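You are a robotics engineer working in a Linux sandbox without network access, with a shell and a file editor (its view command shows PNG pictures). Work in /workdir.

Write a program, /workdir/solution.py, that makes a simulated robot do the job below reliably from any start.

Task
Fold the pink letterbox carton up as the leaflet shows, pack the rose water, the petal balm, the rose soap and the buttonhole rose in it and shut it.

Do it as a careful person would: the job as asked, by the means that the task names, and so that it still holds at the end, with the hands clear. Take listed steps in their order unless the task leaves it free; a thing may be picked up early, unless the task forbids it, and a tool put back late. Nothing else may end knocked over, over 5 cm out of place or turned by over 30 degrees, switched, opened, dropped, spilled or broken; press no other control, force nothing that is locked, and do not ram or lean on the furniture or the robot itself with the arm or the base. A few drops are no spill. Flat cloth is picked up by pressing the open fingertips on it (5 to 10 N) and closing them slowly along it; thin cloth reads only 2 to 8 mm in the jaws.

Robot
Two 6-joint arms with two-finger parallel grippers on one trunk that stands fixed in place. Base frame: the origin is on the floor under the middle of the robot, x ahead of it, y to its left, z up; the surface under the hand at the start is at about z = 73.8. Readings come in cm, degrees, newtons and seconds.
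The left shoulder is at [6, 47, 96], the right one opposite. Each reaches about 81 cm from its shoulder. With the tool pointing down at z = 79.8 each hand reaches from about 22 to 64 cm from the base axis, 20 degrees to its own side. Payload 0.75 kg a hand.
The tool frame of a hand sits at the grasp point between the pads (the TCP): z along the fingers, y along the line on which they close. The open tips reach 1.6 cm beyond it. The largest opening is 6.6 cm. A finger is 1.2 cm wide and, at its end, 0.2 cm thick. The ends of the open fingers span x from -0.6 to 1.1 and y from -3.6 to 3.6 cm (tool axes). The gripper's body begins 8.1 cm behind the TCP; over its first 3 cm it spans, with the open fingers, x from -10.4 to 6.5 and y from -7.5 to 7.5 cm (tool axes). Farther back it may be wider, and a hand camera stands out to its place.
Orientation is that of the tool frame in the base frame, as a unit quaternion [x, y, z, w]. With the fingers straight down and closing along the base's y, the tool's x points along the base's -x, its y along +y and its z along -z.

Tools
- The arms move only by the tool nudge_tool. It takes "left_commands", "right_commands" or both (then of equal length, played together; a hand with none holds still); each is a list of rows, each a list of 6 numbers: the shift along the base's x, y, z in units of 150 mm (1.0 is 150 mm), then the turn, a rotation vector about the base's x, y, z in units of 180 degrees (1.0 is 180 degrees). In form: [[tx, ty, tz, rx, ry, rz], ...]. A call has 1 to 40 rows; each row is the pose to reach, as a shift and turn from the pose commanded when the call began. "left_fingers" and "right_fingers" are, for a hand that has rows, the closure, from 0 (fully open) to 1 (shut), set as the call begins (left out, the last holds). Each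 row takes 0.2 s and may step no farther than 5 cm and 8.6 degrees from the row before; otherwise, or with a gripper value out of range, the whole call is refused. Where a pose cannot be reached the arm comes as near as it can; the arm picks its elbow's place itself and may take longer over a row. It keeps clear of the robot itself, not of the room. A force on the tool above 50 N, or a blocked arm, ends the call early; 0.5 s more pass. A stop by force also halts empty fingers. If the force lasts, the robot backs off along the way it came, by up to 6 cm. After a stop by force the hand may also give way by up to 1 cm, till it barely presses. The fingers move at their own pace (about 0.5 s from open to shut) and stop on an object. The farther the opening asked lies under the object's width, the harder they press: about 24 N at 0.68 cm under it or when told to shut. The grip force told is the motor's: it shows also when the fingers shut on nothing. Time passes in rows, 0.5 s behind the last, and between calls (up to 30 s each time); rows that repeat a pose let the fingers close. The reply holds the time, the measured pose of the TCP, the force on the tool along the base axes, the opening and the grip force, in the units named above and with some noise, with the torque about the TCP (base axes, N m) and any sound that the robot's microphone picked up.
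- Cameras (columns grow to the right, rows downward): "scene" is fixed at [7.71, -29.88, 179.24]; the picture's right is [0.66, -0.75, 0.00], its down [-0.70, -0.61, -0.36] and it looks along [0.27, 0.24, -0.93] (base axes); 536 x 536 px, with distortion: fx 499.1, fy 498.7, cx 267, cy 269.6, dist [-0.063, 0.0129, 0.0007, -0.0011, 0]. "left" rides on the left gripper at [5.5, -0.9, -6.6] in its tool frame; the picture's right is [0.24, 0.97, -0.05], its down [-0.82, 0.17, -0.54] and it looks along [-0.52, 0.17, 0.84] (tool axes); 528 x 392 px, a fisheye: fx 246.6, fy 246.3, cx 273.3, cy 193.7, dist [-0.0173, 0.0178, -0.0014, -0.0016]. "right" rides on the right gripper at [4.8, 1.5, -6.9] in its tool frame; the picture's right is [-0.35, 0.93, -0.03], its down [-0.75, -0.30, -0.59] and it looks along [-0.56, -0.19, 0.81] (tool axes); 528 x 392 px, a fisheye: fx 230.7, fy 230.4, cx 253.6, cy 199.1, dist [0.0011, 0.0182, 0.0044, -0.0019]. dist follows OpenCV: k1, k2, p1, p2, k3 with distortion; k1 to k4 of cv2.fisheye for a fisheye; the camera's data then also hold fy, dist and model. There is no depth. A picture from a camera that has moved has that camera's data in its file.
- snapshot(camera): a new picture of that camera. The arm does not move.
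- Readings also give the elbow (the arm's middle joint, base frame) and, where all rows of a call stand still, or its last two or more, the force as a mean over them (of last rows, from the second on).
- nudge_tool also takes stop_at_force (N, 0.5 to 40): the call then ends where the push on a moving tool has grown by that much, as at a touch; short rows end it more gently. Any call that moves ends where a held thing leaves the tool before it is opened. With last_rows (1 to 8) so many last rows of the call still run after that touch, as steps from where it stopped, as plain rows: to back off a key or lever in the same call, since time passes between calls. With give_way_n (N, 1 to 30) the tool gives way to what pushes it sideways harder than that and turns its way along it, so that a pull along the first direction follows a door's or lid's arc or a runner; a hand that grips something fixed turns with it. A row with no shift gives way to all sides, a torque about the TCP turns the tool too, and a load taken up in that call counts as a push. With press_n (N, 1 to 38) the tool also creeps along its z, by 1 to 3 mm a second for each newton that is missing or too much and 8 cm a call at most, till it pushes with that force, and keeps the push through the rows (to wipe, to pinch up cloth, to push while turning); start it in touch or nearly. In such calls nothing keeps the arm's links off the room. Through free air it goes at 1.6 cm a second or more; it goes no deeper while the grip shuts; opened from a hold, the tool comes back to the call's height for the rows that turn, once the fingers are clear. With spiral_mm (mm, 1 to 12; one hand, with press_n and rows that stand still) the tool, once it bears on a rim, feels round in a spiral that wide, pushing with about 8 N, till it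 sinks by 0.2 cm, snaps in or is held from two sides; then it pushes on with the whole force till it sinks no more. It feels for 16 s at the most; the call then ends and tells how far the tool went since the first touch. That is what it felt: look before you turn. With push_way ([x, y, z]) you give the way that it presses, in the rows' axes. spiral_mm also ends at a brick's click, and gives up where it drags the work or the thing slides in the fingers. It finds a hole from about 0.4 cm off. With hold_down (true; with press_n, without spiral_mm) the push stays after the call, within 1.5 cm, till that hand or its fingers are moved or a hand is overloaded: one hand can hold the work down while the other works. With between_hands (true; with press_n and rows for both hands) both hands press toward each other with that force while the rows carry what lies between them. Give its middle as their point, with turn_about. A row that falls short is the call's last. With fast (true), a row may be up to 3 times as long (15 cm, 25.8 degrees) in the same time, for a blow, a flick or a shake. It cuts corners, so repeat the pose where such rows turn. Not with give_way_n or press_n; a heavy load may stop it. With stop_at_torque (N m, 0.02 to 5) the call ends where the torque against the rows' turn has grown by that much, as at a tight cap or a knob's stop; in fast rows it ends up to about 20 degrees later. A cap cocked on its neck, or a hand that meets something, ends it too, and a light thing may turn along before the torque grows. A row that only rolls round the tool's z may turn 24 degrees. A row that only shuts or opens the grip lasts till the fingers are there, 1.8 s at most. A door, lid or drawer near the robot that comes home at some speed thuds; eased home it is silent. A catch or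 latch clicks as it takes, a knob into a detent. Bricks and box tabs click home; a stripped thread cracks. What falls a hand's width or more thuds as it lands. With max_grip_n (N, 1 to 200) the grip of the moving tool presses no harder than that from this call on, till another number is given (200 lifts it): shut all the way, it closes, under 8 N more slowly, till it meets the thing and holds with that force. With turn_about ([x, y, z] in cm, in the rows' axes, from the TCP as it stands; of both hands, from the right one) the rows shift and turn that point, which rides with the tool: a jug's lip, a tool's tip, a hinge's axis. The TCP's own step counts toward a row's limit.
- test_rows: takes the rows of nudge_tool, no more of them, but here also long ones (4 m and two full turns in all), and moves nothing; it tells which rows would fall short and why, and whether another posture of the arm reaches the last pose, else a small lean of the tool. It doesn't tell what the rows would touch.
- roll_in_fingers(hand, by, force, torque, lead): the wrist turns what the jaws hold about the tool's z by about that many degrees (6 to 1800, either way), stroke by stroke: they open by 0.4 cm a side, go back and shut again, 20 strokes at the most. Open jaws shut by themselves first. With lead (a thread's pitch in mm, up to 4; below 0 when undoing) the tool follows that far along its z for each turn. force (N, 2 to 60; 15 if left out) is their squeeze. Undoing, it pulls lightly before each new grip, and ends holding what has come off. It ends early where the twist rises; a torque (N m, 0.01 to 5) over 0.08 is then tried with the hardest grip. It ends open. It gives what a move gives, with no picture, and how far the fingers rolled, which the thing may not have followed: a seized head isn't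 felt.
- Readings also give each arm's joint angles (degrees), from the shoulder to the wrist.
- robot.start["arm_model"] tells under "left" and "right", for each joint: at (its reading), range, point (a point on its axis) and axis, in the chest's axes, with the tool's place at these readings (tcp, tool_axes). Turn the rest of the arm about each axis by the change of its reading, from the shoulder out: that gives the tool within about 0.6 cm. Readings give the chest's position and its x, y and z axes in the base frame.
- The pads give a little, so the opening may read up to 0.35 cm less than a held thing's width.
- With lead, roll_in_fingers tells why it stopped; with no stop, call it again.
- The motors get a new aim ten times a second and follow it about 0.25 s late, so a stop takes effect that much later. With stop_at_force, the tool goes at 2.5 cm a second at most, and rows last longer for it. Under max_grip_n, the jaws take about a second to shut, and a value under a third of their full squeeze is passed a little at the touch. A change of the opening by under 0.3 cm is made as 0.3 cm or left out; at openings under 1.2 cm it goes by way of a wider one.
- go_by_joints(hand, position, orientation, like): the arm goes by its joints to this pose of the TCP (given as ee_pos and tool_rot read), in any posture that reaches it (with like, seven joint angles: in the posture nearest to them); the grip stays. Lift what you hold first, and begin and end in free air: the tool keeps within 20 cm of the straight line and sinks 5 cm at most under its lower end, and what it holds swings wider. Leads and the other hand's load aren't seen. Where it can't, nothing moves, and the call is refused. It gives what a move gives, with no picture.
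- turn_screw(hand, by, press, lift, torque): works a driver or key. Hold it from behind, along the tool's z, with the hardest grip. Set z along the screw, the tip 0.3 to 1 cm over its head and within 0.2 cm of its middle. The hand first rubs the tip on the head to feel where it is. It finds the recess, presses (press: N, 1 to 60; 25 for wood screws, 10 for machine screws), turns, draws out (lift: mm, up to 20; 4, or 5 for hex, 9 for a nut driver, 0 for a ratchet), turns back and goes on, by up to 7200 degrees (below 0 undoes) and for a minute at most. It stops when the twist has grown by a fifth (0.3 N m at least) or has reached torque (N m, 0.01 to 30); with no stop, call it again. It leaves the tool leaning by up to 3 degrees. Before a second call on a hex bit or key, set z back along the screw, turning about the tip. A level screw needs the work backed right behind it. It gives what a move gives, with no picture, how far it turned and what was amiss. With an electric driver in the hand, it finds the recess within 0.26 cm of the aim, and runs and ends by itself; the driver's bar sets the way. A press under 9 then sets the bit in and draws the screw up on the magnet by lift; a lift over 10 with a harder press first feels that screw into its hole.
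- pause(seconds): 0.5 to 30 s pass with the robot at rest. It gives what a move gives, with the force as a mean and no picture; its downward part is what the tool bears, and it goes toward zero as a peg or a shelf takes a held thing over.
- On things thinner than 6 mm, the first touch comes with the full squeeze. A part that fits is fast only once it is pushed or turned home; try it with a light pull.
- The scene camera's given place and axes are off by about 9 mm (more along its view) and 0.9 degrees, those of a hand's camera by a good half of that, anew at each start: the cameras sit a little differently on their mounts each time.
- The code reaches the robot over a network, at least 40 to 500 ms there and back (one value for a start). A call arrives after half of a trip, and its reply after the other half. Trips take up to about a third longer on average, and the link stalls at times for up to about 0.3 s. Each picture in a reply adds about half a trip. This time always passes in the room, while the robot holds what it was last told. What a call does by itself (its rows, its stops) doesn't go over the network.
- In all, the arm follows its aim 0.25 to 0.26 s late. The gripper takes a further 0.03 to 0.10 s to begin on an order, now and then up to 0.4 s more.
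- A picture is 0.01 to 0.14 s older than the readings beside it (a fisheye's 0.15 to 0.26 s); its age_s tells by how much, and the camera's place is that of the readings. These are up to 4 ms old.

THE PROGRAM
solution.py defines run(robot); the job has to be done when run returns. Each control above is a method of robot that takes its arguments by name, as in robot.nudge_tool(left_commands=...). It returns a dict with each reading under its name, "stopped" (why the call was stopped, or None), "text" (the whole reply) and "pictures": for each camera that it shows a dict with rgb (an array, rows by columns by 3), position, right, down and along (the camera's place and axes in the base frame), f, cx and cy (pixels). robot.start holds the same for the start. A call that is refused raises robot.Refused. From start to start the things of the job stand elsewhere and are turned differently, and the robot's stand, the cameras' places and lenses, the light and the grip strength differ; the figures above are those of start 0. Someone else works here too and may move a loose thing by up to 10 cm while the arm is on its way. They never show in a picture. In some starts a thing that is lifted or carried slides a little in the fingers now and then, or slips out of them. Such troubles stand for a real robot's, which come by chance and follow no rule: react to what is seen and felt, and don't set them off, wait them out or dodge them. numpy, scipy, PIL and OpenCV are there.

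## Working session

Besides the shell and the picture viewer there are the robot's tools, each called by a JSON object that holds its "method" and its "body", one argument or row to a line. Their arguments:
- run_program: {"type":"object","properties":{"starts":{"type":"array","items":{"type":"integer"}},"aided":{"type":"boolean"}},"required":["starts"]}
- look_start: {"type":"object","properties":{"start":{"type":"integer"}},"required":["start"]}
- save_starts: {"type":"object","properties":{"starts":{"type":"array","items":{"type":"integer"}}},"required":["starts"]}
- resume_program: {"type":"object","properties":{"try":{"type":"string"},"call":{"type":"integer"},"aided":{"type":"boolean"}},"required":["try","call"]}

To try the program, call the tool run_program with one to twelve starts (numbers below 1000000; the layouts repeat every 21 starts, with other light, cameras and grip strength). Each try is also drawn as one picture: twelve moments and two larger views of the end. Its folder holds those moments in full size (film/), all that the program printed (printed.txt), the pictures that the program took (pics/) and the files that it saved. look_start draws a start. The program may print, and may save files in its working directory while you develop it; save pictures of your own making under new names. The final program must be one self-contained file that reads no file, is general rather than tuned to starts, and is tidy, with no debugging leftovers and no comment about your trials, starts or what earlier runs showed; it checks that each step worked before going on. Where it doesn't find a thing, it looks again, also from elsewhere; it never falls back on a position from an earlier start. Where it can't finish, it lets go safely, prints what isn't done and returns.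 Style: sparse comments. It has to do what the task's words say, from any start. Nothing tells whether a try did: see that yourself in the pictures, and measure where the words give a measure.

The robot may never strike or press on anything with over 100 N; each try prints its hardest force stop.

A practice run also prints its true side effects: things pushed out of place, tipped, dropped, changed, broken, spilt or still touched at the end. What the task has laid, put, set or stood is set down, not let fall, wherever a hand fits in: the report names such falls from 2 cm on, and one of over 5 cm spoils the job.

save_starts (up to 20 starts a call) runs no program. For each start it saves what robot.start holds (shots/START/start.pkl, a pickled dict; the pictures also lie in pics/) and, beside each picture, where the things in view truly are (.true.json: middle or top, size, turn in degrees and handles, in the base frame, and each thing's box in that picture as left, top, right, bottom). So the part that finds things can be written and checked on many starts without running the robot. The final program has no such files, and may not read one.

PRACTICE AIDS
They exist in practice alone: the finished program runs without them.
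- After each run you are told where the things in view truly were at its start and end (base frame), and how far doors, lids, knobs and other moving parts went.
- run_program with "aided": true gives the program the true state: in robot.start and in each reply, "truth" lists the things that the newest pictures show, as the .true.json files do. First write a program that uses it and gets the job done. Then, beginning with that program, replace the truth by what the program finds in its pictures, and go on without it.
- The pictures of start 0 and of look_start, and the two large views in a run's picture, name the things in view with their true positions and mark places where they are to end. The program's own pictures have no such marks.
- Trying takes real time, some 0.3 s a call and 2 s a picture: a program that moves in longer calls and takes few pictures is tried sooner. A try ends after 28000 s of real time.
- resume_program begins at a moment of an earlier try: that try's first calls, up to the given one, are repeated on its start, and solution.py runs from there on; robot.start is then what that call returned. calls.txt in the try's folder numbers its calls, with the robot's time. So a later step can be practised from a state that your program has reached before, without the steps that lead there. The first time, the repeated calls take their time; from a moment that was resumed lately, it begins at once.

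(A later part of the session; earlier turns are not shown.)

```bash
cd /workdir && cat src/h_job.py src/j_pack.py
```

```text
# ---------------------------------------------------------------- working on the carton

FLAT = Carton((0, 0, 0), 0)


class Hand:
    """An arm at work. Its waypoints (place, axes, push) are given in the carton's frame."""

    def __init__(self, job, name):
        self.job, self.name, self.arm = job, name, job.rig.arms[name]
        self.holds = None

    @property
    def other(self):
        return self.job.hands[HANDS[self.name == HANDS[0]]]

    def here(self, up=0.0, back=0.0, push=(0, 0, 0)):
        p, R = self.arm.aim
        return *self.job.carton.to_local(p + up * UP - back * R[:, 2], R), vec(*push)

    def move(self, *path, jaws=None, grip=None, other=None, braced=False, **options):
        """Go along the path. The other hand may follow a path of its own, or brace the carton against the pushes."""
        c = self.job.carton
        if braced:
            other = [self.other.here(push=(-push[0], -push[1], self.other.arm.force[2])) for _, _, push in path]
        paths = {hand.name: [(*c.to_base(p, R), c.R @ push) for p, R, push in way] for hand, way in ((self, path), (self.other, other)) if way}
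        if jaws is not None:
            options['fingers'] = {self.name: 1 - min(jaws, OPEN) / OPEN}
        if jaws is not None or grip:
            options['max_grip_n'] = grip or 200
        why = self.job.rig.move(paths, **{'step': 1, **options})
        if why:
            raise Missed(why)

    def travel(self, goal, *path, height=9.0, step=2.5, **options):
        c = self.job.carton
        route = self.arm.route(c.to_base(*goal[:2]), c.origin[2] + height)
        self.move(*[self.job.fixed(*pose) for pose in route], *path, step=step, **options)

    def pinch(self, least=0.1, most=0.6, grip=None):
        self.move(self.here(), jaws=0, grip=grip, rest=6 if grip else 3)
        if not least < self.arm.opening < most:
            raise Missed(f'the jaws shut to {self.arm.opening} cm')
        self.arm.grips = True

    def ease_grip(self, grip):
        """Lessen the squeeze; where the gripper leaves so small a change out, by way of a wider opening."""
        self.move(self.here(), jaws=0, grip=grip, rest=3)
        print('  ease', self.arm.squeeze, self.arm.opening)  # dev
        if self.arm.squeeze > 2 * grip:
            self.move(self.here(), jaws=self.arm.opening + 0.35, rest=2)
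            self.move(self.here(), jaws=0, grip=grip + 2, rest=6)
            print('  ease', self.arm.squeeze, self.arm.opening)  # dev

    def let_go(self, jaws, *path, step=1.5):
        self.move(*[self.here()] * 3, *path, jaws=jaws, step=step)

    def hold_down(self, point, R, force=30):
        """Press the carton on the table with the open fingertips."""
        if self.holds == point:
            return
        self.release()
        self.travel(tip_at(point + 2.5 * UP, R), jaws=OPEN)
        self.job.confirm()
        self.holds = point
        self.move(tip_at(point + 0.7 * UP, R), tip_at(point + 0.6 * UP, R, push=-0.5 * force * UP), step=0.7)
        self.move(self.here(push=-np.clip(1.5 * force - self.arm.load, 0.5 * force, 1.2 * force) * UP))

    def hold_front_wall(self, x=0.0):
        if self.holds == 'wall':
            return
        self.release()
        self.travel(self.job.tip((x, -7.8, 7)), jaws=3.5)
        self.job.confirm()
        self.move(self.job.tip((x, -7.8, 3.4)))
        self.holds = 'wall'
        self.pinch(0.6, 1.2)

    def release(self, jaws=3.0):
        """Stop holding the carton and rise clear of it."""
        if self.holds:
            self.move(self.here(push=3 * UP))
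            self.let_go(jaws if self.holds == 'wall' else OPEN, self.here(up=7))
        self.holds = None

    def park(self):
        self.release()
        try:
            if np.linalg.norm(self.arm.aim[0] - parked(self.name)[0]) > 1:
                self.travel(self.job.fixed(*parked(self.name)), height=18, step=4, jaws=OPEN)
        except Missed:
            self.back_off()
            self.job.rig.go(self.name, parked(self.name))

    def back_off(self, wider=OPEN):
        """Let go, get into free air whatever has happened, and make the commanded pose known again."""
        rig, arm, self.holds = self.job.rig, self.arm, None
        p, R = arm.pose
        if p[2] < self.job.carton.origin[2] + 26:
            rig.move({self.name: (p, R)})
            rig.move({self.name: (p, R)}, fingers={self.name: max(0, 1 - (arm.opening + wider) / OPEN)}, max_grip_n=200, rest=3)
            p = p + 4 * unit(UP - R[:, 2]) + 6 * UP
            rig.move({self.name: [(p - 6 * UP, R), (p, R)]}, step=1.5)
        if not rig.go(self.name, within_reach(self.name, (p + UP, R), 57)):
            rig.go(self.name, parked(self.name))


class Job:
    """What is known about the work, and what its steps share."""

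    def __init__(self, rig, carton):
        self.rig, self.carton, self.views, self.gifts, self.packed = rig, carton, [], {}, set()
        self.near = 1 if cos(carton.yaw) < 0 else -1
        self.hands = {name: Hand(self, name) for name in HANDS}
        self.fore, self.rear = (self.hands[name] for name in HANDS[::self.near])

    def angle(self, *creases):
        return sum(self.carton.angles[name] for name in creases)

    def axes(self, z):
        """Tool axes with the fingers along z and the hand camera on the robot's side."""
        return frame(z, self.near * X)

    def tip(self, point, tilt=0.0, finger=0.0, push=(0, 0, 0)):
        """Waypoint with the fingers tipped toward the lid, for the fingertip that stands that far toward the lid."""
        return tip_at(vec(*point), self.axes(lean(Y, tilt)), -self.near * finger, push)

    def fixed(self, p, R, push=(0, 0, 0)):
        """Waypoint for a pose and a push in the base frame."""
        return *self.carton.to_local(p, R), vec(*push) @ self.carton.R

    def look(self, *outcomes, moved=2):
        """See where the carton is and how the creases stand that are expected at about these angles."""
        self.views = [self.rig.view(camera) for camera in ('scene', *HANDS)]
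        trust = [1] + [0.4 if hand.holds else 1 for hand in self.hands.values()]
        for reach in sorted({moved, 12}):
            carton = track(self.views, trust, self.carton, outcomes or [{}], reach)
            if Sight(self.views[0]).agreement(carton) > 0.4:
                break
        self.carton = carton

    def confirm(self):
        """Make sure that the carton has stayed in its place while a hand was on its way."""
        before, views = self.carton, self.views
        self.look()
        self.views = views
        if self.carton.apart(before) > 1:
            raise Missed('the carton has been moved')

    def look_around(self):
        """Clear the view and see where the carton and the gifts are, if need be from other places."""
        for hand in self.hands.values():
            hand.release()
        for hand in self.hands.values():
            hand.park()
        self.look()
        *middle, table = self.carton.origin
        self.gifts = find_gifts(self.views, table)
        if self.packed:
            inside = find_gifts(self.views, table, (vec(*middle) - 9, vec(*middle) + 9), lenience=0.25)
            self.gifts |= {name: inside[name] for name in self.packed & set(inside)}
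        for hand in self.hands.values():
            for x, y in ((38, 8), (48, 30), (45, 55), (28, 64), (28, 22)):
                if len(self.packed | set(self.gifts)) < len(GIFTS):
                    hand.travel(self.fixed(*parked(hand.name, x, y)), step=4)
                    self.gifts = find_gifts([self.rig.view(hand.name), self.rig.view('scene')], table) | self.gifts
            hand.park()

    def back_off(self, wider=OPEN):
        """Free the hands; one that holds the carton keeps it down till the other is clear."""
        hands = sorted(self.hands.values(), key=lambda hand: bool(hand.holds) + isinstance(hand.holds, tuple))
        if hands[1].holds:
            self.rig.move({hands[1].name: (*hands[1].arm.pose, -15 * UP)})
        for hand in hands:
            hand.back_off(wider)

    def insist(self, what, act, done, *outcomes, tries=4, moved=2):
        """Attempt a step until it is seen to be done."""
        for attempt in range(tries):
            try:
                act(attempt)
            except Missed as why:
                print(f'{what}: {why}')
                self.back_off()
            self.look(*outcomes, moved=moved)
            if done():
                return
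        raise Failed(f'could not {what}')

    def until(self, what, remaining, act, rounds=10):
        """Deal with the gifts that are seen to remain until there are none; one that keeps failing goes last."""
        failures = []
        for _ in range(rounds):
            names = remaining()
            if not names:
                return
            try:
                for name in sorted(names, key=lambda name: failures.count(name) // 2):
                    act(name)
            except Missed as why:
                print(f'{what}: {why}')
                failures.append(name)
                self.back_off(wider=2)
        raise Failed(f'could not {what}')


# ---------------------------------------------------------------- moving the gifts and the carton

def approach(job, name, goal, dragged):
    """Bring a hand over a gift and see it from close by; gives the hand and its axes for taking and for laying."""
    for _ in range(4):
        middle, along = job.gifts[name]
        plan = plan_grip(job, name, goal, dragged)
        if plan[0] > EASY + 80 + 150 * dragged:
            raise Missed(f'the {name} is out of reach')
        hand, take, lay = job.hands[plan[1]], *plan[2:]
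        hand.other.park()
        hand.travel(job.fixed(*peering(*gripping(name, job.gifts[name], take))), height=14, step=4, jaws=OPEN)
        job.rig.settle(hand.name, within=0.3)
        seen = find_gifts([job.rig.view(hand.name)], middle[2], (middle[:2] - 13, middle[:2] + 13), lenience=0.2)
        if name not in seen:
            raise Missed(f'the {name} is not where it seemed')
        job.gifts[name] = seen[name]
        twist = {BALM: 0, ROSE: wrap(seen[name][1] - along)}.get(name, wrap(2 * (seen[name][1] - along)) / 2)
        if np.linalg.norm(seen[name][0] - middle) < 1.5 and abs(twist) < 12:
            return hand, rot(UP, twist) @ take, lay
    raise Missed(f'the {name} does not lie still')


def carry(job, name, goal, height):
    """Take a gift to a (middle, direction) and set it down there; with no height, along the table."""
    def at(place, R, up=0.0):
        return job.fixed(gripping(name, place, R)[0] + up * UP, R)

    def move(*path, **options):
        hand.move(*path, **options)
        if hand.arm.opening < least:
            raise Missed(f'the {name} has slipped out')

    _, width, _, force = GIFTS[name]
    hand, take, lay = approach(job, name, goal, not height)
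    lying, least = job.gifts[name], 0.9 * width - 0.47
    hand.move(at(lying, take, 4), at(lying, take), step=1.2, jaws=width + 3 - 2 * abs(take[2, 1]))
    hand.pinch(least, (1.1 if height else 1.5) * width + 0.5, force)
    try:
        move(at(lying, take, 1.2 if height else 0.2), rest=2)
        if height:
            hand.travel(at(goal, lay, height - 2), height=height)
            job.rig.settle(hand.name)
            job.confirm()
        move(at(goal, lay))
    except Missed:
        if hand.arm.opening > least and height:
            hand.move(hand.here(up=3))
            job.rig.go(hand.name, (gripping(name, lying, take)[0] + 12 * UP, take))
            hand.travel(at(lying, take), step=1.2)
        raise
    hand.let_go(hand.arm.opening + 1, at(goal, lay, 9))
    job.gifts[name] = goal


def clearance(areas):
    """Function that tells how far points lie from the convex hulls of some sets of points."""
    free = np.ones((260, 400), np.uint8)
    for points in areas:
        cv2.fillConvexPoly(free, cv2.convexHull(np.round(2 * points[:, 1::-1] + [200, 40]).astype(np.int32)), 0)
    distance = cv2.distanceTransform(free, cv2.DIST_L2, 5) / 2
    return lambda points: sample(distance, 2 * points[None, :, ::-1] + [200, 40]).min()


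def sliding(carton, goal, n):
    return [Carton(carton.origin + (goal.origin - carton.origin) * t, carton.yaw + wrap(goal.yaw - carton.yaw) * t, carton.angles)
            for t in np.linspace(0, 1, n + 1)]


def work_place(job, stage):
    """Where the arms can best fold the carton's front (stage 0) or its back (1), and the room that the fingers need there."""
    c = job.carton
    x = np.clip(c.origin[0], 42, 43.5 - stage)
    place = Carton((x, job.near * (4.5 + 1.3 * (x - 42)) * (1 - stage), c.origin[2]), 90 + job.near * (90 - 9 * stage), c.angles)
    boxes = [(-4, 4, -25, 0), (-18, 18, -20, 0)] if stage == 0 else [(-7, 0, 0, 39), (-15, 15, -11, 15)]
    return place, [np.array([place.at(x * job.near, y, 0) for x in box[:2] for y in box[2:]]) for box in boxes]


def outline(*cartons):
    return np.array([c.on(name, x, y) for c in cartons for name in NAMES for x, y in PANELS[name][3]])


def room_needed(job, stage):
    place, areas = work_place(job, stage)
    return areas + [outline(*sliding(job.carton, place, 12))]


def handy(p):
    """The nearest place to this one where an arm works with ease."""
    way = min(((shoulder(hand) - p) * [1, 1, 0] for hand in HANDS), key=np.linalg.norm)
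    p = p + way - unit(way) * np.clip(np.linalg.norm(way), 28, 52)
    return p + X * max(0, 31 - p[0])


def best_spot(job, name, spots, limit, dragged=False):
    """Of some (drawback, spot), the best one when the effort of taking a gift there is counted in."""
    best = (np.inf, None)
    for drawback, spot in sorted(spots, key=lambda spot: spot[0])[:120]:
        if drawback < best[0]:
            cost = plan_grip(job, name, spot, dragged)[0]
            if cost < limit and drawback + 0.3 * cost < best[0]:
                best = (drawback + 0.3 * cost, spot)
    return best[1]


def fetch(job, name):
    """Draw a gift that lies awkwardly for the arms along the table to where it is easier to take."""
    def room(p):
        return min(radius + 5, clear(discs + (p - middle)[:2]))

    middle, along = job.gifts[name]
    discs, radius = footprint(name, middle, along)
    clear = clearance([outline(job.carton)] + [footprint(other, *lying)[0] for other, lying in job.gifts.items() if other != name])
    spots = []
    for a in range(0, 360, 15):
        for distance in range(3, 16, 2):
            p = middle + distance * vec(cos(a), sin(a), 0)
            if room(p) < min(room(middle), radius + 3.5):
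                break
            spots.append((5 * np.linalg.norm(handy(p) - p) - 8 * room(p) + distance, (p, along)))
    spot = best_spot(job, name, spots, EASY + 130, dragged=True)
    if not spot:
        raise Missed(f'the {name} is out of reach')
    carry(job, name, spot, 0)


def free_spot(job, name, stage):
    """The nearest place on bare table where a gift is out of the way, if it is easy to take there."""
    middle, along = job.gifts[name]
    others = [np.vstack([footprint(other, p, a)[0] for p in (at, handy(at))]) for other, (at, a) in job.gifts.items() if other != name]
    now, later, apart = clearance(room_needed(job, stage)), clearance(room_needed(job, 1)), clearance(others)
    known = clearance([np.vstack([*others, middle[:2], *(area[:, :2] for area in room_needed(job, 0))])])
    around = np.array([lying[0][:2] + 5 * vec(cos(a), sin(a)) for lying in job.gifts.values() for a in range(0, 360, 20)])
    bare = bare_table(job.views, middle[2], around)
    spots = []
    for p in (vec(x, y, middle[2]) for x in range(30, 66, 2) for y in range(-60, 61, 2)):
        for twist in {BALM: (0,), ROSE: (0, -45, 45, -90, 90)}.get(name, (0, -45, 45, 90)):
            discs, radius = footprint(name, p, along + twist)
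            if now(discs) > radius + 2.2 and apart(discs) > radius + 6:
                doubt = max(known(disc[None]) for disc in discs[::2]) + 15 * (1 - bare(discs, radius + 2))
                spots.append((np.linalg.norm(p - middle) + abs(twist) / 20 + 0.3 * doubt ** 2 + 3 * np.linalg.norm(handy(p) - p)
                              + 25 * (later(discs) < radius + 2.2), (p, along + twist)))
    return best_spot(job, name, spots, EASY)


def make_room(job, stage):
    """Put the gifts aside that lie where the carton is to go."""
    def in_the_way():
        job.look_around()
        distance = clearance(room_needed(job, stage))
        return [name for name, lying in job.gifts.items() for discs, radius in [footprint(name, *lying)] if distance(discs) < radius + 1]

    def put_aside(name):
        spot = free_spot(job, name, stage)
        carry(job, name, spot, 8.5) if spot else fetch(job, name)

    job.until('make room', in_the_way, put_aside)


def towing(job, hand, place, points, lead):
    """Waypoints on which a fingertip, pressed on one of the points, takes the carton along."""
    def option(x, y, R):
        tips = [c.at(x * job.near, y, 0.35) for c in sliding(job.carton, place, 6)]
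        way = tips[-1] - tips[0] + 1e-3
        end = tips[-1] + min(lead, np.linalg.norm(way)) * unit(way)
        stops = [(tips[0] + 3 * UP, 0 * UP), (tips[0], 0 * UP), (tips[0], -8 * UP), *[(p, 4 * unit(way) - 8 * UP) for p in (*tips, end)],
                 *[(end, force * UP) for force in (-8, -6, -3, 0, 3)], (end + 1.5 * UP, 0 * UP)]
        cost = sum(strain(hand.name, *tip_at(p, R)[:2]) for p in tips) + R[2, 2] - abs(y - 6) / 50
        return cost, [job.fixed(*tip_at(p, R, 0, push)) for p, push in stops]

    leans = [frame(lean(vec(x, -SIDE[hand.name]), tilt), -X) for x in (1, -1) for tilt in (12, 24, 32, 40)]
    return min((option(*point, R) for point in points for R in leans), key=lambda option: option[0])[1]


def slide(job, stage):
    """Slide the carton to its place under a fingertip of each hand; where they slip, by many strokes."""
    place = work_place(job, stage)[0]

    def drag(attempt):
        lead = 0.2 if attempt < 3 else 3
        fore = towing(job, job.fore, place, [(0, 2)] if stage else [(0, -6), (-8, -5), (8, -5)], lead)
        rear = towing(job, job.rear, place, [(-4, 27), (-8, 25), (-8, 17), (-6, 14)][:4 - 3 * stage], lead)
        job.rear.travel(rear[0], step=4, height=12, jaws=0)
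        job.fore.travel(fore[0], step=4, height=12, jaws=0)
        job.confirm()
        job.fore.move(*fore[1:], other=rear[1:])
        halfway, job.carton = sliding(job.carton, place, 2)[1:]
        job.fore.move(job.fore.here(up=8), job.tip((0, -17, 12), 10), other=[job.rear.here(up=10)], step=3)
        job.carton = halfway

    def there():
        return (abs(job.carton.origin - place.origin)[:2] < [0.8, 1.5]).all() and abs(wrap(job.carton.yaw - place.yaw)) < 2.5

    make_room(job, stage)
    if not there():
        job.insist('slide the carton into reach', drag, there, tries=30, moved=12)


def pack(job):
    def slot(layout, name):
        return job.carton.at(*layout[name][:2], 0.45), job.carton.yaw + layout[name][2]

    def unpacked():
        job.look_around()
        return [name for name in GIFTS
                if (np.linalg.norm(job.gifts[name][0] - slot(layout, name)[0]) > 3 if name in job.gifts else name not in job.packed)]

    def put_in(name):
        job.packed.discard(name)
        if name not in job.gifts:
            raise Missed(f'the {name} is not to be seen')
        if plan_grip(job, name, slot(layout, name))[0] > EASY:
            fetch(job, name)
        carry(job, name, slot(layout, name), 10)
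        job.packed.add(name)

    job.look_around()
    layout = min(arrangements(), key=lambda layout: sum(min(2 * EASY, plan_grip(job, name, slot(layout, name))[0]) for name in job.gifts))
    job.until('pack', unpacked, put_in)
```

```bash
cd /workdir && cat src/g_gifts.py src/g_grips.py src/k_shut.py src/l_run.py; cat dev/exp.py dev/aid.py; cat t.sh n.sh
```

```text
# ---------------------------------------------------------------- finding the gifts

# name: length, width, height, grip force
GIFTS = {'rose water': (7.2, 3.2, 2.6, 12), 'petal balm': (5.0, 5.0, 2.4, 12), 'rose soap': (5.6, 3.6, 2.2, 10),
         'buttonhole rose': (11.6, 0.8, 4.0, 6)}
WATER, BALM, SOAP, ROSE = GIFTS

CELL, PATCH = 0.3, 30
TINTS = {'pale': (-0.3, 0.7, 0.6), 'red': (1, -1, 0), 'green': (-0.7, 1, -0.3), 'blue': (-1, 0, 1), 'light': (1, 0, 0)}


def gift_marks(name, along, size):
    """What a gift looks like from above: a tint, where it is strong, where it is weak, and by about how much."""
    x, y = np.meshgrid(*[np.float32(CELL / size * np.arange(-PATCH, PATCH + 1))] * 2)
    u, v = x * float(cos(along)) + y * float(sin(along)), y * float(cos(along)) - x * float(sin(along))

    def box(length, width, middle=0.0):
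        return np.clip(0.5 + np.minimum(length / 2 - abs(u - middle), width / 2 - abs(v)) / CELL, 0, 1)

    def disc(radius):
        return np.clip(0.5 + (radius - np.hypot(u, v)) / CELL, 0, 1)

    if name == WATER:
        label, rim, near = box(4.2, 2.4), box(5.8, 3.6) - box(4.6, 2.6), box(7.4, 5.2)
        return [('blue', rim, label, 0.2), ('blue', rim, box(11, 9) - near, 0.8), ('blue', near, box(11, 9) - near, 0.5),
                *[('light', label * half, rim * half, 0.45) for s in (1, -1) for half in (s * u > 1.6, s * v > 0.6)]]
    if name == SOAP:
        band, round_it = box(2.2, 3.4), box(8, 6) - box(6, 4)
        return [('red', band, round_it, 0.5), *[mark for s in (1, -1) for end in [box(1.5, 3.3, 2 * s)]
                                                for mark in (('red', band, end, 0.7), ('pale', end, round_it * (s * u > 1), 0.3))]]
    if name == BALM:
        sectors = [x * cos(a) + y * sin(a) > 0.96 * np.hypot(x, y) for a in range(0, 360, 30)]
        return [('pale', (disc(2.4) - disc(1.8)) * sector, (disc(3.2) - disc(2.6)) * sector, 0.3) for sector in sectors]
    return [('red', disc(1.5), disc(3.3) - disc(2.5), 0.8), ('green', box(3, 0.7, 3.7), disc(1.5), 1.3),
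            *[('green', box(5.5, 0.6, 5.4), (box(5.5, 3, 5.4) - box(5.5, 1.4, 5.4)) * (s * v > 0), 0.2) for s in (1, -1)]]


@lru_cache
def gift_patterns(name):
    """Directions in which a gift may lie, in several sizes, and for each of its marks the tint and the filters."""
    shapes = [(along, size) for along in range(0, {BALM: 1, ROSE: 360}.get(name, 180), 4) for size in np.linspace(0.88, 1.12, 5 - 2 * (name == ROSE))]
    return [along for along, _ in shapes], [
        (marks[0][0], np.float32([(strong / strong.sum() - weak / weak.sum()).ravel() / by for _, strong, weak, by in marks]).T)
        for marks in zip(*[gift_marks(name, *shape) for shape in shapes])]


def sightings(view, table, names, corners):
    """Blobs in a top view of the table and how much each is like a gift: likeness, name, middle, direction."""
    xs, ys = (np.arange(low - 11, high + 11, CELL) for low, high in zip(*corners))
    ground = np.stack(np.meshgrid(xs, ys, table), -1)[:, :, 0]
    pixels = view.project(ground + 2.3 * UP)
    top = np.log(sample(cv2.GaussianBlur(view.rgb, (0, 0), 0.6), pixels) + 12)
    tints = {tint: top @ np.float32(mix) for tint, mix in TINTS.items()}
    seen = 1 - cv2.blur(np.float32(sample(robot_mask(view), pixels, 1, True)), (23, 23))
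    tints['pale'] = cv2.morphologyEx(tints['pale'], cv2.MORPH_CLOSE, np.ones((3, 3)))
    for name in names:
        main, blur, reach = tints[{WATER: 'blue', BALM: 'pale'}.get(name, 'red')], 3 if name == SOAP else 5, PATCH + 7
        blobs = (seen * (cv2.GaussianBlur(main, (0, 0), blur) - cv2.GaussianBlur(main, (0, 0), 2 * blur)))[reach:-reach, reach:-reach]
        peaks = np.argwhere((blobs == cv2.dilate(blobs, np.ones((15, 15)))) & (blobs > 0.02))
        alongs, marks = gift_patterns(name)
        for j, i in sorted(peaks, key=lambda peak: -blobs[tuple(peak)])[:{BALM: 30, ROSE: 6}.get(name, 14)]:
            patches = {tint: sliding_window_view(tints[tint], (2 * PATCH + 1,) * 2)[j:j + 15, i:i + 15].reshape(225, -1) for tint in dict(marks)}
            contrasts = np.array([patches[tint] @ filters for tint, filters in marks]).clip(0.02)
            cell, shape = np.unravel_index(np.log(np.arcsinh(contrasts)).sum(0).argmax(), contrasts.shape[1:])
            at = j + PATCH + cell // 15, i + PATCH + cell % 15
            yield np.exp(np.log(np.tanh(contrasts[:, cell, shape])).mean()) * (seen[at] if name == BALM else 1), name, ground[at], alongs[shape]


def find_gifts(views, table, corners=((16, -78), (86, 78)), lenience=0.0):
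    """The middle and the direction of each gift that the pictures show. Those that could pass for another are settled first."""
    seen, found = [sighting for view in views for sighting in sightings(view, table, GIFTS, corners)], {}
    for name, least in ((WATER, 0.6), (ROSE, 0.6), (SOAP, 0.75 - lenience), (BALM, 0.85 - lenience)):
        likeness, _, at, along = max((s for s in seen if s[1] == name), key=lambda s: s[0], default=[0] * 4)
        if likeness > least:
            found[name] = at + 3.2 * (name == ROSE) * vec(cos(along), sin(along), 0), along
            seen = [s for s in seen if np.linalg.norm(s[2] - at) > 3]
    return found


def bare_table(views, table, known):
    """Function that tells how much of some discs is seen to have the colour that the table has at the known points."""
    def colours(view, points):
        tone = np.log(sample(view.rgb, view.project(np.column_stack([points, np.full(len(points), table)]))[None])[0] + 12)
        return tone - 0.8 * tone.mean(1, keepdims=True)

    def share(discs, radius):
        points = (discs[:, None] + radius * np.array([(0, 0)] + [(cos(a), sin(a)) for a in range(0, 360, 45)])).reshape(-1, 2)
        return max([(np.linalg.norm(colours(view, points) - wood, axis=1) < 0.15).mean() for view, wood in woods], default=0)

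    seen = [(view, known[sample(robot_mask(view), view.project(np.column_stack([known, np.full(len(known), table)]))[None], 1, True)[0] == 0])
            for view in views]
    woods = [(view, np.median(colours(view, points), axis=0)) for view, points in seen if len(points) > 5]
    return share


# ---------------------------------------------------------------- planning how the gifts are taken and laid

EASY = 90


def arrangements():
    """Ways to lay the gifts out in the carton: for each its X, Y and the direction of its length."""
    for y in (1, -1):
        for x in (1, -1):
            yield {WATER: (5.4 * x, 0.2 - 1.6 * y, 90), SOAP: (-5.2 * x, 0.2 - 2.6 * y, 90), BALM: (0.5 * x, 0.2 - 2.0 * y, 0),
                   ROSE: (-0.6 * x, 0.2 + 3.8 * y, 90 - 90 * x)}


@lru_cache
def gripper_points(opening):
    """Points on the outside of the fingers, the gripper's body and its camera, in the tool frame."""
    fingers = [(0.27 + x * (0.5 + 0.12 * up), y * (opening / 2 + 0.2 + 0.36 * up), 1.6 - up)
               for up in (0, 2, 4, 5, 6, 8) for x in (-1, 1) for y in (-1, 1)]
    return np.array(fingers + [(0, 7.5, -8.1), (0, -7.5, -8.1), (-10.4, 0, -9), (7.5, 2.5, -6), (7.5, -2.5, -6)])


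def strain(hand, p, R):
    """How far a pose lies beyond what the arm does with ease."""
    q = joints(hand, p, R)
    body = p + gripper_points(6)[-5:] @ R.T
    platform = np.minimum(20.5 - body[:, 0], 87 - body[:, 2]).max()
    return (max(0, stretch(hand, p, R) - 57.5) + max(0, 19 - stretch(hand, p, R)) + max(0, platform)
            + 0.2 * (max(0, 16 - q[4]) + max(0, q[4] - 120) + max(0, abs(q[5]) - 165)))


def gripping(name, lying, R):
    """Pose of the tool that holds a gift lying at a (middle, direction). A leaning hand takes the rose farther from its blossom."""
    middle, along = lying[0], vec(cos(lying[1]), sin(lying[1]), 0)
    if name == ROSE:
        return tip_at(middle + (0.4 + 1.6 * abs(R[:, 2] @ along)) * along + (1.9 + 0.6 * abs(R[2, 1])) * UP + 1.1 * R[:, 2], R)[:2]
    return tip_at(middle + 1.3 * UP + (0.65 - 1.6 * abs(R[2, 1])) * R[:, 2], R)[:2]


def footprint(name, middle, along):
    """A gift as a row of discs: their middles and their radius."""
    length, width = GIFTS[name][:2]
    radius = max(width, 4.4 * (name == ROSE)) / 2
    return middle[:2] + np.linspace(radius - length / 2, length / 2 - radius, 5)[:, None] * [cos(along), sin(along)], radius


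def peering(p, R):
    """Pose over a grip from which the hand's camera looks steeply down on it."""
    camera = R @ vec(5.2, 0, -6.7)
    shift = 3.5 * UP - 3.5 * R[:, 2] * (R[2, 0] > -0.2)
    return p + shift + UP * max(0, 1.25 * np.linalg.norm((camera + shift)[:2]) - (camera + shift)[2]), R


def plan_grip(job, name, goal, dragged=False):
    """The cheapest way to take a gift to a (middle, direction): cost, hand and the tool axes for taking and for laying.
    A gift that is only dragged may be held askew."""
    lying, best = job.gifts[name], (np.inf,)
    others = np.vstack([(0, 0)] + [footprint(other, *place)[0] for other, place in job.gifts.items() if other != name])

    def effort(hand, place, R, opening):
        p = gripping(name, place, R)[0]
        points = np.vstack([p + gripper_points(opening) @ R.T, place[0]])
        x, y, z = job.carton.local(points).T
        beyond = np.maximum(abs(x) - 9.6, abs(y - 0.2) - 7.1)
        if beyond[-1] > 0:
            beyond = np.maximum(np.minimum(11 - abs(x), 20 - abs(y - 11)), 2.8 - np.linalg.norm(points[:, None, :2] - others, axis=2).min(1))
        rubs = max(0, np.minimum(6 - z, beyond)[:-1].max())
        return 100 * (rubs + max(strain(hand, p, R), strain(hand, p + 5 * UP, R))) + abs(joints(hand, p, R)[5]) / 30

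    rolls = {BALM: 0, ROSE: 30}.get(name, 20 * dragged)
    flips = [a for a in range(0, 360, 20) if a % 180 == 0 or dragged and (name == BALM or abs(sin(a)) < 0.7)]
    for hand in HANDS:
        if max(np.linalg.norm((p - shoulder(hand))[:2]) for p in (lying[0], goal[0])) > 76:
            continue
        for cost, pitch, roll, flip in sorted((abs(pitch) + 1.5 * abs(roll) + 60 * abs(sin(flip)) * (name != BALM), pitch, roll, flip)
                                              for pitch in range(-48, 49, 8) for roll in range(-rolls, rolls + 1, 10) for flip in flips):
            if cost >= best[0]:
                break
            held = rot(UP, flip) @ rot(X, roll) @ rot(Y, pitch) @ DOWN
            takes = [rot(UP, lying[1] + a) @ held for a in range(0, 360, 360 if dragged else {BALM: 20, ROSE: 360}.get(name, 180))]
            efforts, lay = [effort(hand, lying, R, OPEN) for R in takes], rot(UP, goal[1]) @ held
            cost += min(efforts) + effort(hand, goal, lay, GIFTS[name][1] + 1)
            if cost < best[0]:
                best = (cost, hand, takes[np.argmin(efforts)], lay)
    return best


# ---------------------------------------------------------------- shutting the lid

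def raise_lid(job):
    """Lift the lid by its flap, scoop the shut fingers under it and push the back wall up."""
    hand = job.rear

    def under_lid(a, r):
        return job.tip((0, 13.45 + r * cos(a), 0.4 + r * sin(a)), -48)

    def behind_wall(a, tilt, force=0):
        return job.tip(FLAT.folded({'back': a}).on('back', 0, 12.35, -0.3), -tilt, 0, -force * Y)

    def lift(attempt):
        job.fore.hold_front_wall()
        take_flap(job)
        hand.move(*[by_flap(job, 0, a, 54, x=3) for a in (25, 50, 70 + 4 * attempt)], step=1.5, rest=5)
        hand.move(by_flap(job, 0, 50, 58, x=3), by_flap(job, 0, 25, 85), step=1.5)
        hand.move(by_flap(job, 0, 22, 66), step=1.5)
        hand.let_go(3, by_flap(job, 0, 22, 66, 8))

    def scoop(attempt):
        job.fore.hold_front_wall()
        hand.travel(job.tip((0, 35, 10), -40), job.tip((0, 32, 2.5), -48), under_lid(8, 13), height=13, step=1.5, jaws=0)
        hand.move(under_lid(25, 13), under_lid(45, 12.5), under_lid(70, 10), under_lid(82, 6), job.tip((0, 15.3, 2), -48),
                  job.tip((0, 14.6, 0.25), -45), job.tip((0, 13, 0.25), -45))
        hand.move(behind_wall(20, 45, 1), behind_wall(45, 48, 1), behind_wall(72, 55, 2), behind_wall(86, 58, 2), step=0.6, rest=10, braced=True)
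        hand.move(behind_wall(60, 55), behind_wall(40, 55), job.tip((0, 17, 6), -65), step=1.2, braced=True)

    if job.angle('back', 'lid') < 14:
        job.insist('lift the lid', lift, lambda: job.angle('back', 'lid') > 11, {'back': 2, 'lid': 20, 'flap': 64})
    if job.angle('back') < 22:
        job.insist('push the back wall up', scoop, lambda: job.angle('back') > 22, {'back': 35, 'lid': 31})


def shut_lid(job):
    """The rear hand brings back wall and lid over with its open jaws; the fore hand tucks the flap in and presses the lid home."""
    fore, rear = job.fore, job.rear

    def at(y, z, tilt=50, down=0):
        return job.tip((0, y, z), tilt, 0, -down * UP)

    def behind(a, tilt, force=0):
        return job.tip(FLAT.folded({'back': a}).on('back', 0, 12.15, -0.3), -tilt, OPEN / 2, -force * Y)

    def on_flap(ajar, flap, force, along=3.7, off=0):
        shape = FLAT.folded({'back': 87, 'lid': 93 - ajar, 'flap': flap})
        return job.tip(shape.on('flap', 0, 28.7 + along, -0.35 - off), 50, 0, force * Y)

    def shut(attempt):
        raise_lid(job)
        fore.release()
        fore.travel(at(-11, 4), at(-8.6, 4), step=1.5, jaws=0)
        if attempt:
            rear.travel(at(24, 8, -70), height=12)
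        rear.move(*[at(16.5, 6.8, -74)] * 2, behind(48, 74), jaws=OPEN)
        rear.move(behind(70, 72, 1), behind(82, 62, 1), behind(84, 45, 1), behind(85, 32), step=0.6, braced=True)
        fore.move(at(-12, 5), at(-13, 10))
        job.look({'back': 86.5, 'lid': 70.5, 'flap': 64})
        ajar, flap = 180 - job.angle('back', 'lid'), job.angle('flap')
        if not 16 < ajar < 32:
            raise Missed('the lid does not come down')
        fore.move(on_flap(ajar, flap - 3, 0, off=1), on_flap(ajar, 80, 1), step=0.8)
        fore.move(on_flap(ajar, 95, 1.5), on_flap(23, 112, 2), other=[behind(86, 32, 1), behind(86, 31, 2)], step=0.5)
        fore.move(on_flap(18, 112, 2, 3.3), on_flap(13, 104, 2, 2.5), other=[behind(86, 26, 2), behind(87, 21, 2)], step=0.4)
        fore.move(at(-9, 7, 45), at(-9, 11, 45), at(-5.5, 11, 45), at(-5.8, 5.6, 45), at(-5.8, 5.6, 45, 1.5), step=0.8, rest=3)
        rear.move(behind(70, 30), at(18, 16, -30))
        fore.move(at(-6, 8, 45), at(-13, 15, 45))

    job.insist('shut the lid', shut, lambda: job.angle('back', 'lid') > 175 and job.angle('back') > 80,
               {'back': 88, 'lid': 92, 'flap': 87}, {'back': 50, 'lid': 52, 'flap': 45})


# ---------------------------------------------------------------- the job

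def fold(job):
    near, far = job.near, -job.near
    slide(job, 0)
    for s in (far, near):
        raise_side(job, s)
    for s in (near, far):
        fold_ear(job, 'front', s)
    fold_front(job)
    slide(job, 1)
    for s in (near, far):
        fold_ear(job, 'back', s)
    raise_back(job)
    for s in (near, far):
        bend_wing(job, s)
    bend_flap(job)
    for s in (far, near):
        crease_wing(job, s)


def run(robot):
    rig = Rig(robot)
    try:
        job = Job(rig, calibrate(rig))
    except (Failed, Missed) as why:
        print(f'Nothing is done: {why}.')
        return
    steps = {'folding the carton': fold, 'packing the gifts': pack, 'shutting the lid': shut_lid}
    for k, step in enumerate(steps.values()):
        try:
            step(job)
        except (Failed, Missed) as why:
            job.back_off()
            print(f'Not done: {", ".join(list(steps)[k:])} ({why}).')
            return
    print('The carton is folded, packed and shut.')
def run(robot):
    t = robot.start['time_s']
    if t < 1: return full_run(robot)
    job = resume(robot)
    inner = Job.insist
    Job.insist = lambda self, *a, **k: inner(self, *a, **dict(k, tries=1))
    skip(job, 'lift the front wall')
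    try: fold_front(job)
    except Failed: pass
DEV['lenient'] = True
import builtins
def print(*a, **k):
    with open('trace.txt', 'a') as f: builtins.print(*a, **k, file=f)
    if a and str(a[0]).startswith(('Not done', 'Nothing', 'The carton')): builtins.print(*a)
def _packview(v): return dict(v.__dict__, rgb=v.rgb.astype(np.uint8))
def _cs(c): return (c.origin, c.yaw, c.angles)
def _fresh(): return [TN[k] for k, t in DEV['T'].items() if k in TN and t['n'] > DEV['n'] - 3]
def _keep(kind, views, **kw):
    pickle.dump(dict(kind=kind, n=DEV['n'], views=[_packview(v) for v in views], what=DEV.get('what'), arms={h: (a.pose, a.opening, a.q) for h, a in DEV_JOB[0].rig.arms.items()}, **kw), open('looks.pkl', 'ab'))
DEV_JOB = [None]
def true_gift(name, table):
    t = DEV['T'][name]; p = vec(*t['centre']) + DEV['ref'][0]; p[2] = table
    a = t['yaw'] - 90 * (name == ROSE); hint = DEV_JOB[0].gifts.get(name, (0, 0))[1]
    return p, a + 180 * (name == ROSE and cos(a - hint) < 0)
def _aided(): return 'carton' in DEV['T']
_look = Job.look
def _devlook(self, *outcomes, moved=2):
    prior = self.carton; t0 = time.process_time(); _look(self, *outcomes, moved=moved); dt = time.process_time() - t0
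    c = self.carton; t = true_carton(prior) if _aided() else None; expected = outcomes[0] if outcomes else {}
    _keep('track', self.views, prior=_cs(prior), expected=expected, outcomes=outcomes, moved=moved, trust=[1] + [0.4 if h.holds else 1 for h in self.hands.values()], truth=t and _cs(t), fresh=_fresh(), found=_cs(c))
    err = ''
    if t:
        d = t.local(c.origin)[:2]
        err = ' ERR' + (f' {d.round(2)} {wrap(c.yaw - t.yaw):.1f}' if np.linalg.norm(d) > .3 or abs(wrap(c.yaw - t.yaw)) > 1.3 else '') + ''.join(f' {n}={c.angles[n]:.0f}/{t.angles[n]:.0f}' for n in _fresh() if n not in ('top', 'inner') and abs(c.angles[n] - t.angles[n]) > (6 if n in expected else 99))
    if outcomes or moved > 2 or len(err) > 4:
        print(f"{DEV['last']['time_s']:.0f}s {DEV.get('what', '')[:14]}", tr(*expected) if t else f"[{DEV['n']}] {c.origin[:2].round(1)} y{c.yaw:.0f} " + ' '.join(f'{n}={c.angles[n]:.0f}' for n in expected), f'a{Sight(self.views[0]).agreement(c):.2f}', err * (len(err) > 4))
Job.look = _devlook
_find_gifts = find_gifts
def find_gifts(views, table, *a, **k):
    t = {n: true_gift(n, table) for n in GIFTS if n in DEV['T']} if _aided() else None
    g = _find_gifts(views, table, *a, **k); job = DEV_JOB[0]
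    if k.get('lenience') == 0.25:
        print('  inside', {n[-4:]: job.carton.local(v[0])[:2].round(1).tolist() for n, v in g.items()})
    elif a:
        p = (a[0][0] + a[0][1]) / 2; name = min(job.gifts, key=lambda n: np.linalg.norm(job.gifts[n][0][:2] - p))
        _keep('close', views, name=name, prior=p, truth=t and t[name], found=g, carton=_cs(job.carton))
        print(f"  [{DEV['n']}] {name[-5:]}", *([f"at {g[name][0][:2].round(1)} {g[name][1]:.0f}", f'err {(g[name][0] - t[name][0])[:2].round(1)}' if t else ''] if name in g else ['NOT SEEN']))
    else:
        _keep('gifts', views if len(views) < 3 else [], truth=t, found=g)
        for n in GIFTS:
            if n in job.packed: continue
            if n not in g or t and n in t and np.linalg.norm((g[n][0] - t[n][0])[:2]) > 2: print('  GIFT ERR', DEV['n'], n, g.get(n), t and t.get(n))
    return g
_init = Job.__init__
def _devinit(self, *a):
    _init(self, *a); DEV_JOB[0] = self
    if _aided(): true_carton(self.carton)
    if 'calfit' in DEV: print('cal', len(DEV['calfit'][1]), np.sort(DEV['calfit'][1])[-3:].round(1), DEV.get('ref'))
    save_state('cal')
Job.__init__ = _devinit
def save_state(name):
    job = DEV_JOB[0]; DEV.pop('cal', None); out, globals()['print'] = print, lambda *a, **k: None
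    job.rig.scene.rgb = None
    checkpoint(f"{DEV['n']}", job.rig, job.carton, {k: v for k, v in job.__dict__.items() if k not in ('rig', 'carton', 'hands', 'fore', 'rear', 'views')}, {h: x.holds for h, x in job.hands.items()})
    globals()['print'] = out
def load_state(robot, run, call):
    d, (rig, carton, rest, holds) = unpack(pickle.load(open(f'/workdir/runs/{run}/ck_{call}.pkl', 'rb')))
    DEV.update(d); rig.robot = robot
    if robot is not None: _note(robot.start)
    job = Job.__new__(Job); _init(job, rig, carton); job.__dict__.update(rest); DEV_JOB[0] = job
    for h, x in holds.items(): job.hands[h].holds = x
    return job
_insist, _until = Job.insist, Job.until
def _devinsist(self, what, *a, **k):
    DEV['what'] = what; _insist(self, what, *a, **k); save_state(what); DEV['what'] = ''
def _devuntil(self, what, *a, **k):
    DEV['what'] = what; _until(self, what, *a, **k); save_state(what); DEV['what'] = ''
Job.insist, Job.until = _devinsist, _devuntil
full_run = run
def resume(robot):
    """Find the checkpoint that belongs to the resumed moment."""
    for f in sorted(glob.glob('/workdir/runs/*/ck_*.pkl'), reverse=True):
        last = pickle.load(open(f, 'rb'))[0].get('last', {})
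        if abs(last.get('time_s', -99) - robot.start['time_s']) < 8 and all(np.linalg.norm(vec(*last[k]) - robot.start[k]) < 0.15 for k in ('left_ee_pos', 'right_ee_pos')):
            print('resumed', f)
            return load_state(robot, f.split('/')[3], f.split('ck_')[1][:-4])
    raise SystemExit('no checkpoint')
def skip(job, *whats):
    inner = Job.insist
    Job.insist = lambda self, what, *a, **k: None if what in whats else inner(self, what, *a, **k)
#!/bin/bash
# t.sh RUN [grep pattern]
for d in /workdir/runs/$1*; do echo "== $(basename $d)"; grep -vE "WHY|left hand\): the force" $d/trace.txt | grep -E "${2:-.}" | cut -c1-${3:-150}; done
#!/bin/bash
# notable lines of a run
for d in /workdir/runs/$1*; do echo "== $(basename $d) $(grep -oE '^[0-9]+s [a-z ]+' $d/trace.txt | cut -d' ' -f2,4 | uniq -c | awk '$1>2 || ($1==2 && $2!~/fold|bend|crease|lock/) {printf "%sx%s ",$1,$2}')"; python3 - $d/trace.txt "${2:-150}" <<'P'
import sys,re,collections
L=[l.rstrip() for l in open(sys.argv[1])]; w=int(sys.argv[2]); prev=None; seen=set()
for i,l in enumerate(L):
    if l.startswith('CHECKPOINT'): continue
    step=re.match(r'\d+s ',l); nxt=L[i+1] if i+1<len(L) else ''
    if l.startswith(('  level','  side','cal ')) or 'click' in l: continue
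    if l.startswith('  GIFT ERR'):
        k=re.sub(r'[-\d. ]+','',l)[:30]
        if k in seen: continue
        seen.add(k); l=l.replace('array','').replace('  ',' ')
    if step and not re.search(r'ERR \[|tilt',l) and not re.match(r'[a-z]',L[i-1]): continue
    m=re.match(r'  \[\d+\].*err \[(.*)\]',l)
    if m and max(abs(float(x)) for x in m[1].split())<0.6: continue
    print(l[:w])
P
done
```

```bash
cd /workdir && ls runs | tail -12; ./t.sh 092 | tail -20; cat dev/show.py; cat dev/devtail.py | head -110
```

```text
088_start0
088_start1
088_start16
088_start19
088_start3
088_start5
088_start6
088_start7
089_start16
090_start16
091_start16
092_start16
== 092_start16
resumed /workdir/runs/088_start16/ck_175.pkl
  ease 15.0 0.85
  ease 5.5 1.18
  !! 192 {'heard': 'click, click'}
449s lock the front [196] c42.4,3.4 y180 front=90 inner=92 fe-=90 side-=89 fe+=90 side+=89 top=87 a0.54 
import sys
from lib import *
run,a,b=sys.argv[1],int(sys.argv[2]),int(sys.argv[3]); hands=sys.argv[4:] or ['left']
T={}
for n,name,last,arms,t in log(run):
    T.update(t)
    if a<=n<=b:
        ct=T['carton']; ref=pickle.load(open(sorted(glob.glob(f"/workdir/runs/{run}/ck_*.pkl") or glob.glob(f"/workdir/runs/0[789]?_{run.split('_')[1]}/ck_*.pkl"))[0],'rb'))[0]['ref']
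        c=Carton(vec(*ct['centre'][:2],0)+ref[0],ct['yaw'])
        s=f'{n} {name[:5]}'
        for h in hands:
            sent,aim,pose=arms[h]
            z=pose[1][:,2]@c.R
            s+=f" | {h[0]} tip{c.local(pose[0]+pose[1]@TIP).round(1)} e{((pose[0]-aim[0])@c.R).round(1)} tilt{np.degrees(np.arcsin(z[1])):.0f} F{(vec(*last[h+'_ft_force'])@c.R).round(0)} o{last[h+'_opening']} g{last[h+'_finger_force']}"
        print(s, f"t{ct['tilt']}", ' '.join(f"{TN[k]}={v['now']:.0f}" for k,v in t.items() if TN.get(k) in os.environ.get('K','front top inner').split()), (last['stopped'] or '')[:0]+('STOP' if last['stopped'] else ''))
import pickle, os, time, glob
np.set_printoptions(precision=2, suppress=True, linewidth=170)
DEV = {'n': 0, 'T': {}}
_call = Rig.call
def _note(r):
    for t in r.get('truth', []) or []:
        DEV['T'][t['name'].replace('pink letterbox carton', '').strip() or 'carton'] = dict(t, n=DEV['n'])
def _devcall(self, name, **kw):
    r = _call(self, name, **kw)
    DEV['n'] += 1; _note(r)
    if 'left_ee_pos' in r: DEV['last'] = {k: v for k, v in r.items() if k not in ('truth', 'pictures')}
    if 'left_ee_pos' in r: pickle.dump((DEV['n'], name, DEV['last'], {h: (a.sent, a.aim, a.pose) for h, a in self.arms.items()}, {k: v for k, v in DEV['T'].items() if v['n'] == DEV['n']}), open('log.pkl', 'ab'))
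    extra = {k: r[k] for k in r if not k.endswith(('ee_pos','tool_rot','ft_force','moment','opening','finger_force','joint angles','elbow',"tool's z of",'chest position','chest axes')) and 'mean' not in k and k not in ('stopped', 'text', 'time_s', 'truth', 'pictures', 'taken', 'stops so far')}
    extra.update({k: r[k] for k in r if 'short' in k})
    if extra: print('  !!', DEV['n'], str(extra)[:150])
    if r['stopped'] and 'limit' in r['stopped'] and not DEV.get('lenient'): print('STOP', tr()); raise SystemExit
    return r
Rig.call = _devcall
TN = {'front wall': 'front', 'wall top': 'top', 'inner wall': 'inner', 'back wall': 'back', 'lid': 'lid', 'lid flap': 'flap'}
for _w, _s in (('right', '+'), ('left', '-')):
    TN.update({_w + ' side': 'side' + _s, _w + ' front ear': 'front ear' + _s, _w + ' back ear': 'back ear' + _s, _w + ' lid wing': 'wing' + _s})
def true_angles():
    T = DEV['T']; ang = {TN[k]: t['now'] for k, t in T.items() if k in TN}
    n = max(t['n'] for k, t in T.items() if k in TN); fresh = {TN[k]: t for k, t in T.items() if k in TN and t['n'] == n}
    if not ('back' in fresh and 'lid' in fresh):
        ct = T['carton']; c = Carton(vec(*ct['centre']) - HALF * UP, ct['yaw'])
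        pts = [(y, c.local(vec(*fresh[k]['pivot']))[1:]) for k, y in (('lid', 0), ('flap', 15.25), ('wing+', 7.6), ('wing-', 7.6)) if k in fresh]
        def miss(x):
            r = [(x[i] - ang[k]) * (1 if k in fresh else 0.004) for i, k in enumerate(('back', 'lid'))]
            for y, p in pts: r += [8.15 + 5.3 * cos(x[0]) + y * cos(x.sum()) - p[0], HALF + 5.3 * sin(x[0]) + y * sin(x.sum()) - p[1]]
            return r
        ang['back'], ang['lid'] = least_squares(miss, [ang['back'], ang['lid'] + 5]).x
        T['back wall']['now'], T['lid']['now'] = ang['back'], ang['lid']
    return ang
def tr(*names):
    T = DEV['T']
    if 'carton' not in T: return ''
    true_angles(); c = T['carton']; old = DEV.setdefault('shown', {}); out = []
    for k, t in sorted(T.items()):
        if k in TN and (abs(t['now'] - old.get(k, 0)) > 1.5 or TN[k] in names or names == ('all',)):
            old[k] = t['now']; out.append(f"{TN[k].replace('front ear', 'fe').replace('back ear', 'be')}={t['now']:.0f}")
    return f"[{DEV['n']}] c{c['centre'][0]},{c['centre'][1]} y{c['yaw']:.0f} " + (f"tilt{c['tilt']} " if c['tilt'] else '') + ' '.join(out)
def checkpoint(name, *state):
    rig = state[0]; robot, rig.robot = rig.robot, None
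    def pack(o):
        if isinstance(o, dict): return {k: pack(v) for k, v in o.items()}
        if isinstance(o, (list, tuple)): return type(o)(pack(v) for v in o)
        if type(o).__name__ in globals() and hasattr(o, '__dict__'): return {'__cls': type(o).__name__, **pack(o.__dict__)}
        return o
    pickle.dump(pack((DEV, state)), open(f'ck_{name}.pkl', 'wb')); rig.robot = robot
    DEV.pop('cal', None)
    print('CHECKPOINT', name, 'call', DEV['n'])
def unpack(o):
    if isinstance(o, dict):
        d = {k: unpack(v) for k, v in o.items() if k != '__cls'}
        if '__cls' not in o: return d
        c = globals()[o['__cls']]; x = c.__new__(c); x.__dict__.update(d); return x
    if isinstance(o, (list, tuple)): return type(o)(unpack(v) for v in o)
    return o
def restore(robot, run, name):
    d, state = unpack(pickle.load(open(glob.glob(f'/workdir/runs/{run:03d}_*/ck_{name}.pkl')[0], 'rb')))
    DEV.update(d); state[0].robot = robot
    for a in state[0].arms.values(): a.__dict__.setdefault('sag', vec(0, 1.45, 0.4, 0, 0, 0))
    if robot is not None: DEV.pop('cal', None); _note(robot.start)
    return state
def st(rig, c, h, *names):
    a = rig.arms[h]
    print(f"{h[0]} tip{c.local(a.tip()).round(1)} e{((a.pose[0] - a.aim[0]) @ c.R).round(1)} F{(vec(*DEV['last'][h + '_ft_force']) @ c.R).round(0)} o{a.opening}", tr(*names))
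def true_carton(c0=None):
    """Truth, moved into the calibrated frame."""
    T = DEV['T']; t = T['carton']
    def pose():
        yaw = t['yaw']; ang = true_angles(); m = Carton((*t['centre'][:2], 0), yaw, ang)
        A, B = [m.origin[:2]], [t['centre'][:2]]
        piv = {'front': (0, -8.15), 'back': (0, 8.15), 'side+': (10.15, 0), 'side-': (-10.15, 0), 'lid': (0, 13.45), 'flap': (0, 28.7), 'top': (0, -13.5), 'inner': (0, -14.2)}
        for k, v in T.items():
            if TN.get(k) in piv and v['n'] == t['n'] and (TN[k] in ('front', 'back', 'side+', 'side-') or abs(v['pivot'][2] - t['centre'][2]) < 0.5):
                A.append(m.on(TN[k], *piv[TN[k]])[:2]); B.append(v['pivot'][:2])
        A, B = np.array(A), np.array(B); a, b = A - A.mean(0), B - B.mean(0)
        d = np.clip(np.degrees((a[:, 0] * b[:, 1] - a[:, 1] * b[:, 0]).sum() / ((a * a).sum() + 30)), -.5, .5)
        return np.r_[B.mean(0) + rot(UP, d)[:2, :2] @ a[0], 0], yaw + d
    o, yaw = pose()
    if 'ref' not in DEV: DEV['ref'] = (c0.origin - o, wrap(c0.yaw - yaw))
    return Carton(o + DEV['ref'][0], yaw + DEV['ref'][1], true_angles())
_send = Rig.send
def _devsend(self, wanted, **kw):
    for h, poses in wanted.items():
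        q = np.array([joints(h, *p) for p in poses]); far = max(stretch(h, *p) for p in poses)
        jump = abs(np.diff(q, axis=0)).max() if len(q) > 1 else 0
        if far > 59.4 or q[:, 4].min() < 12 or q[:, 4].max() > 124 or abs(q[:, 5]).max() > 172 or jump > 40 or q[:, 1].max() > 69.5:
            print(f'  LIMIT {DEV["n"] + 1} {h} reach {far:.1f} lo {q.min(0).round()} hi {q.max(0).round()}')
    why = _send(self, wanted, **kw)
    if why: print('  WHY', DEV['n'], why[:110])
    if why and 'left the' not in why and not DEV.get('lenient'): raise SystemExit
    return why
Rig.send = _devsend
class Dummy:
    """Stands in for the robot in dry runs."""
    start = {}; Refused = KeyError
    def __getattr__(self, name):
        return lambda **kw: {'stopped': None}
_picture = Rig.picture
Rig.picture = lambda self, camera: self.scene if isinstance(self.robot, Dummy) else _picture(self, camera)
```

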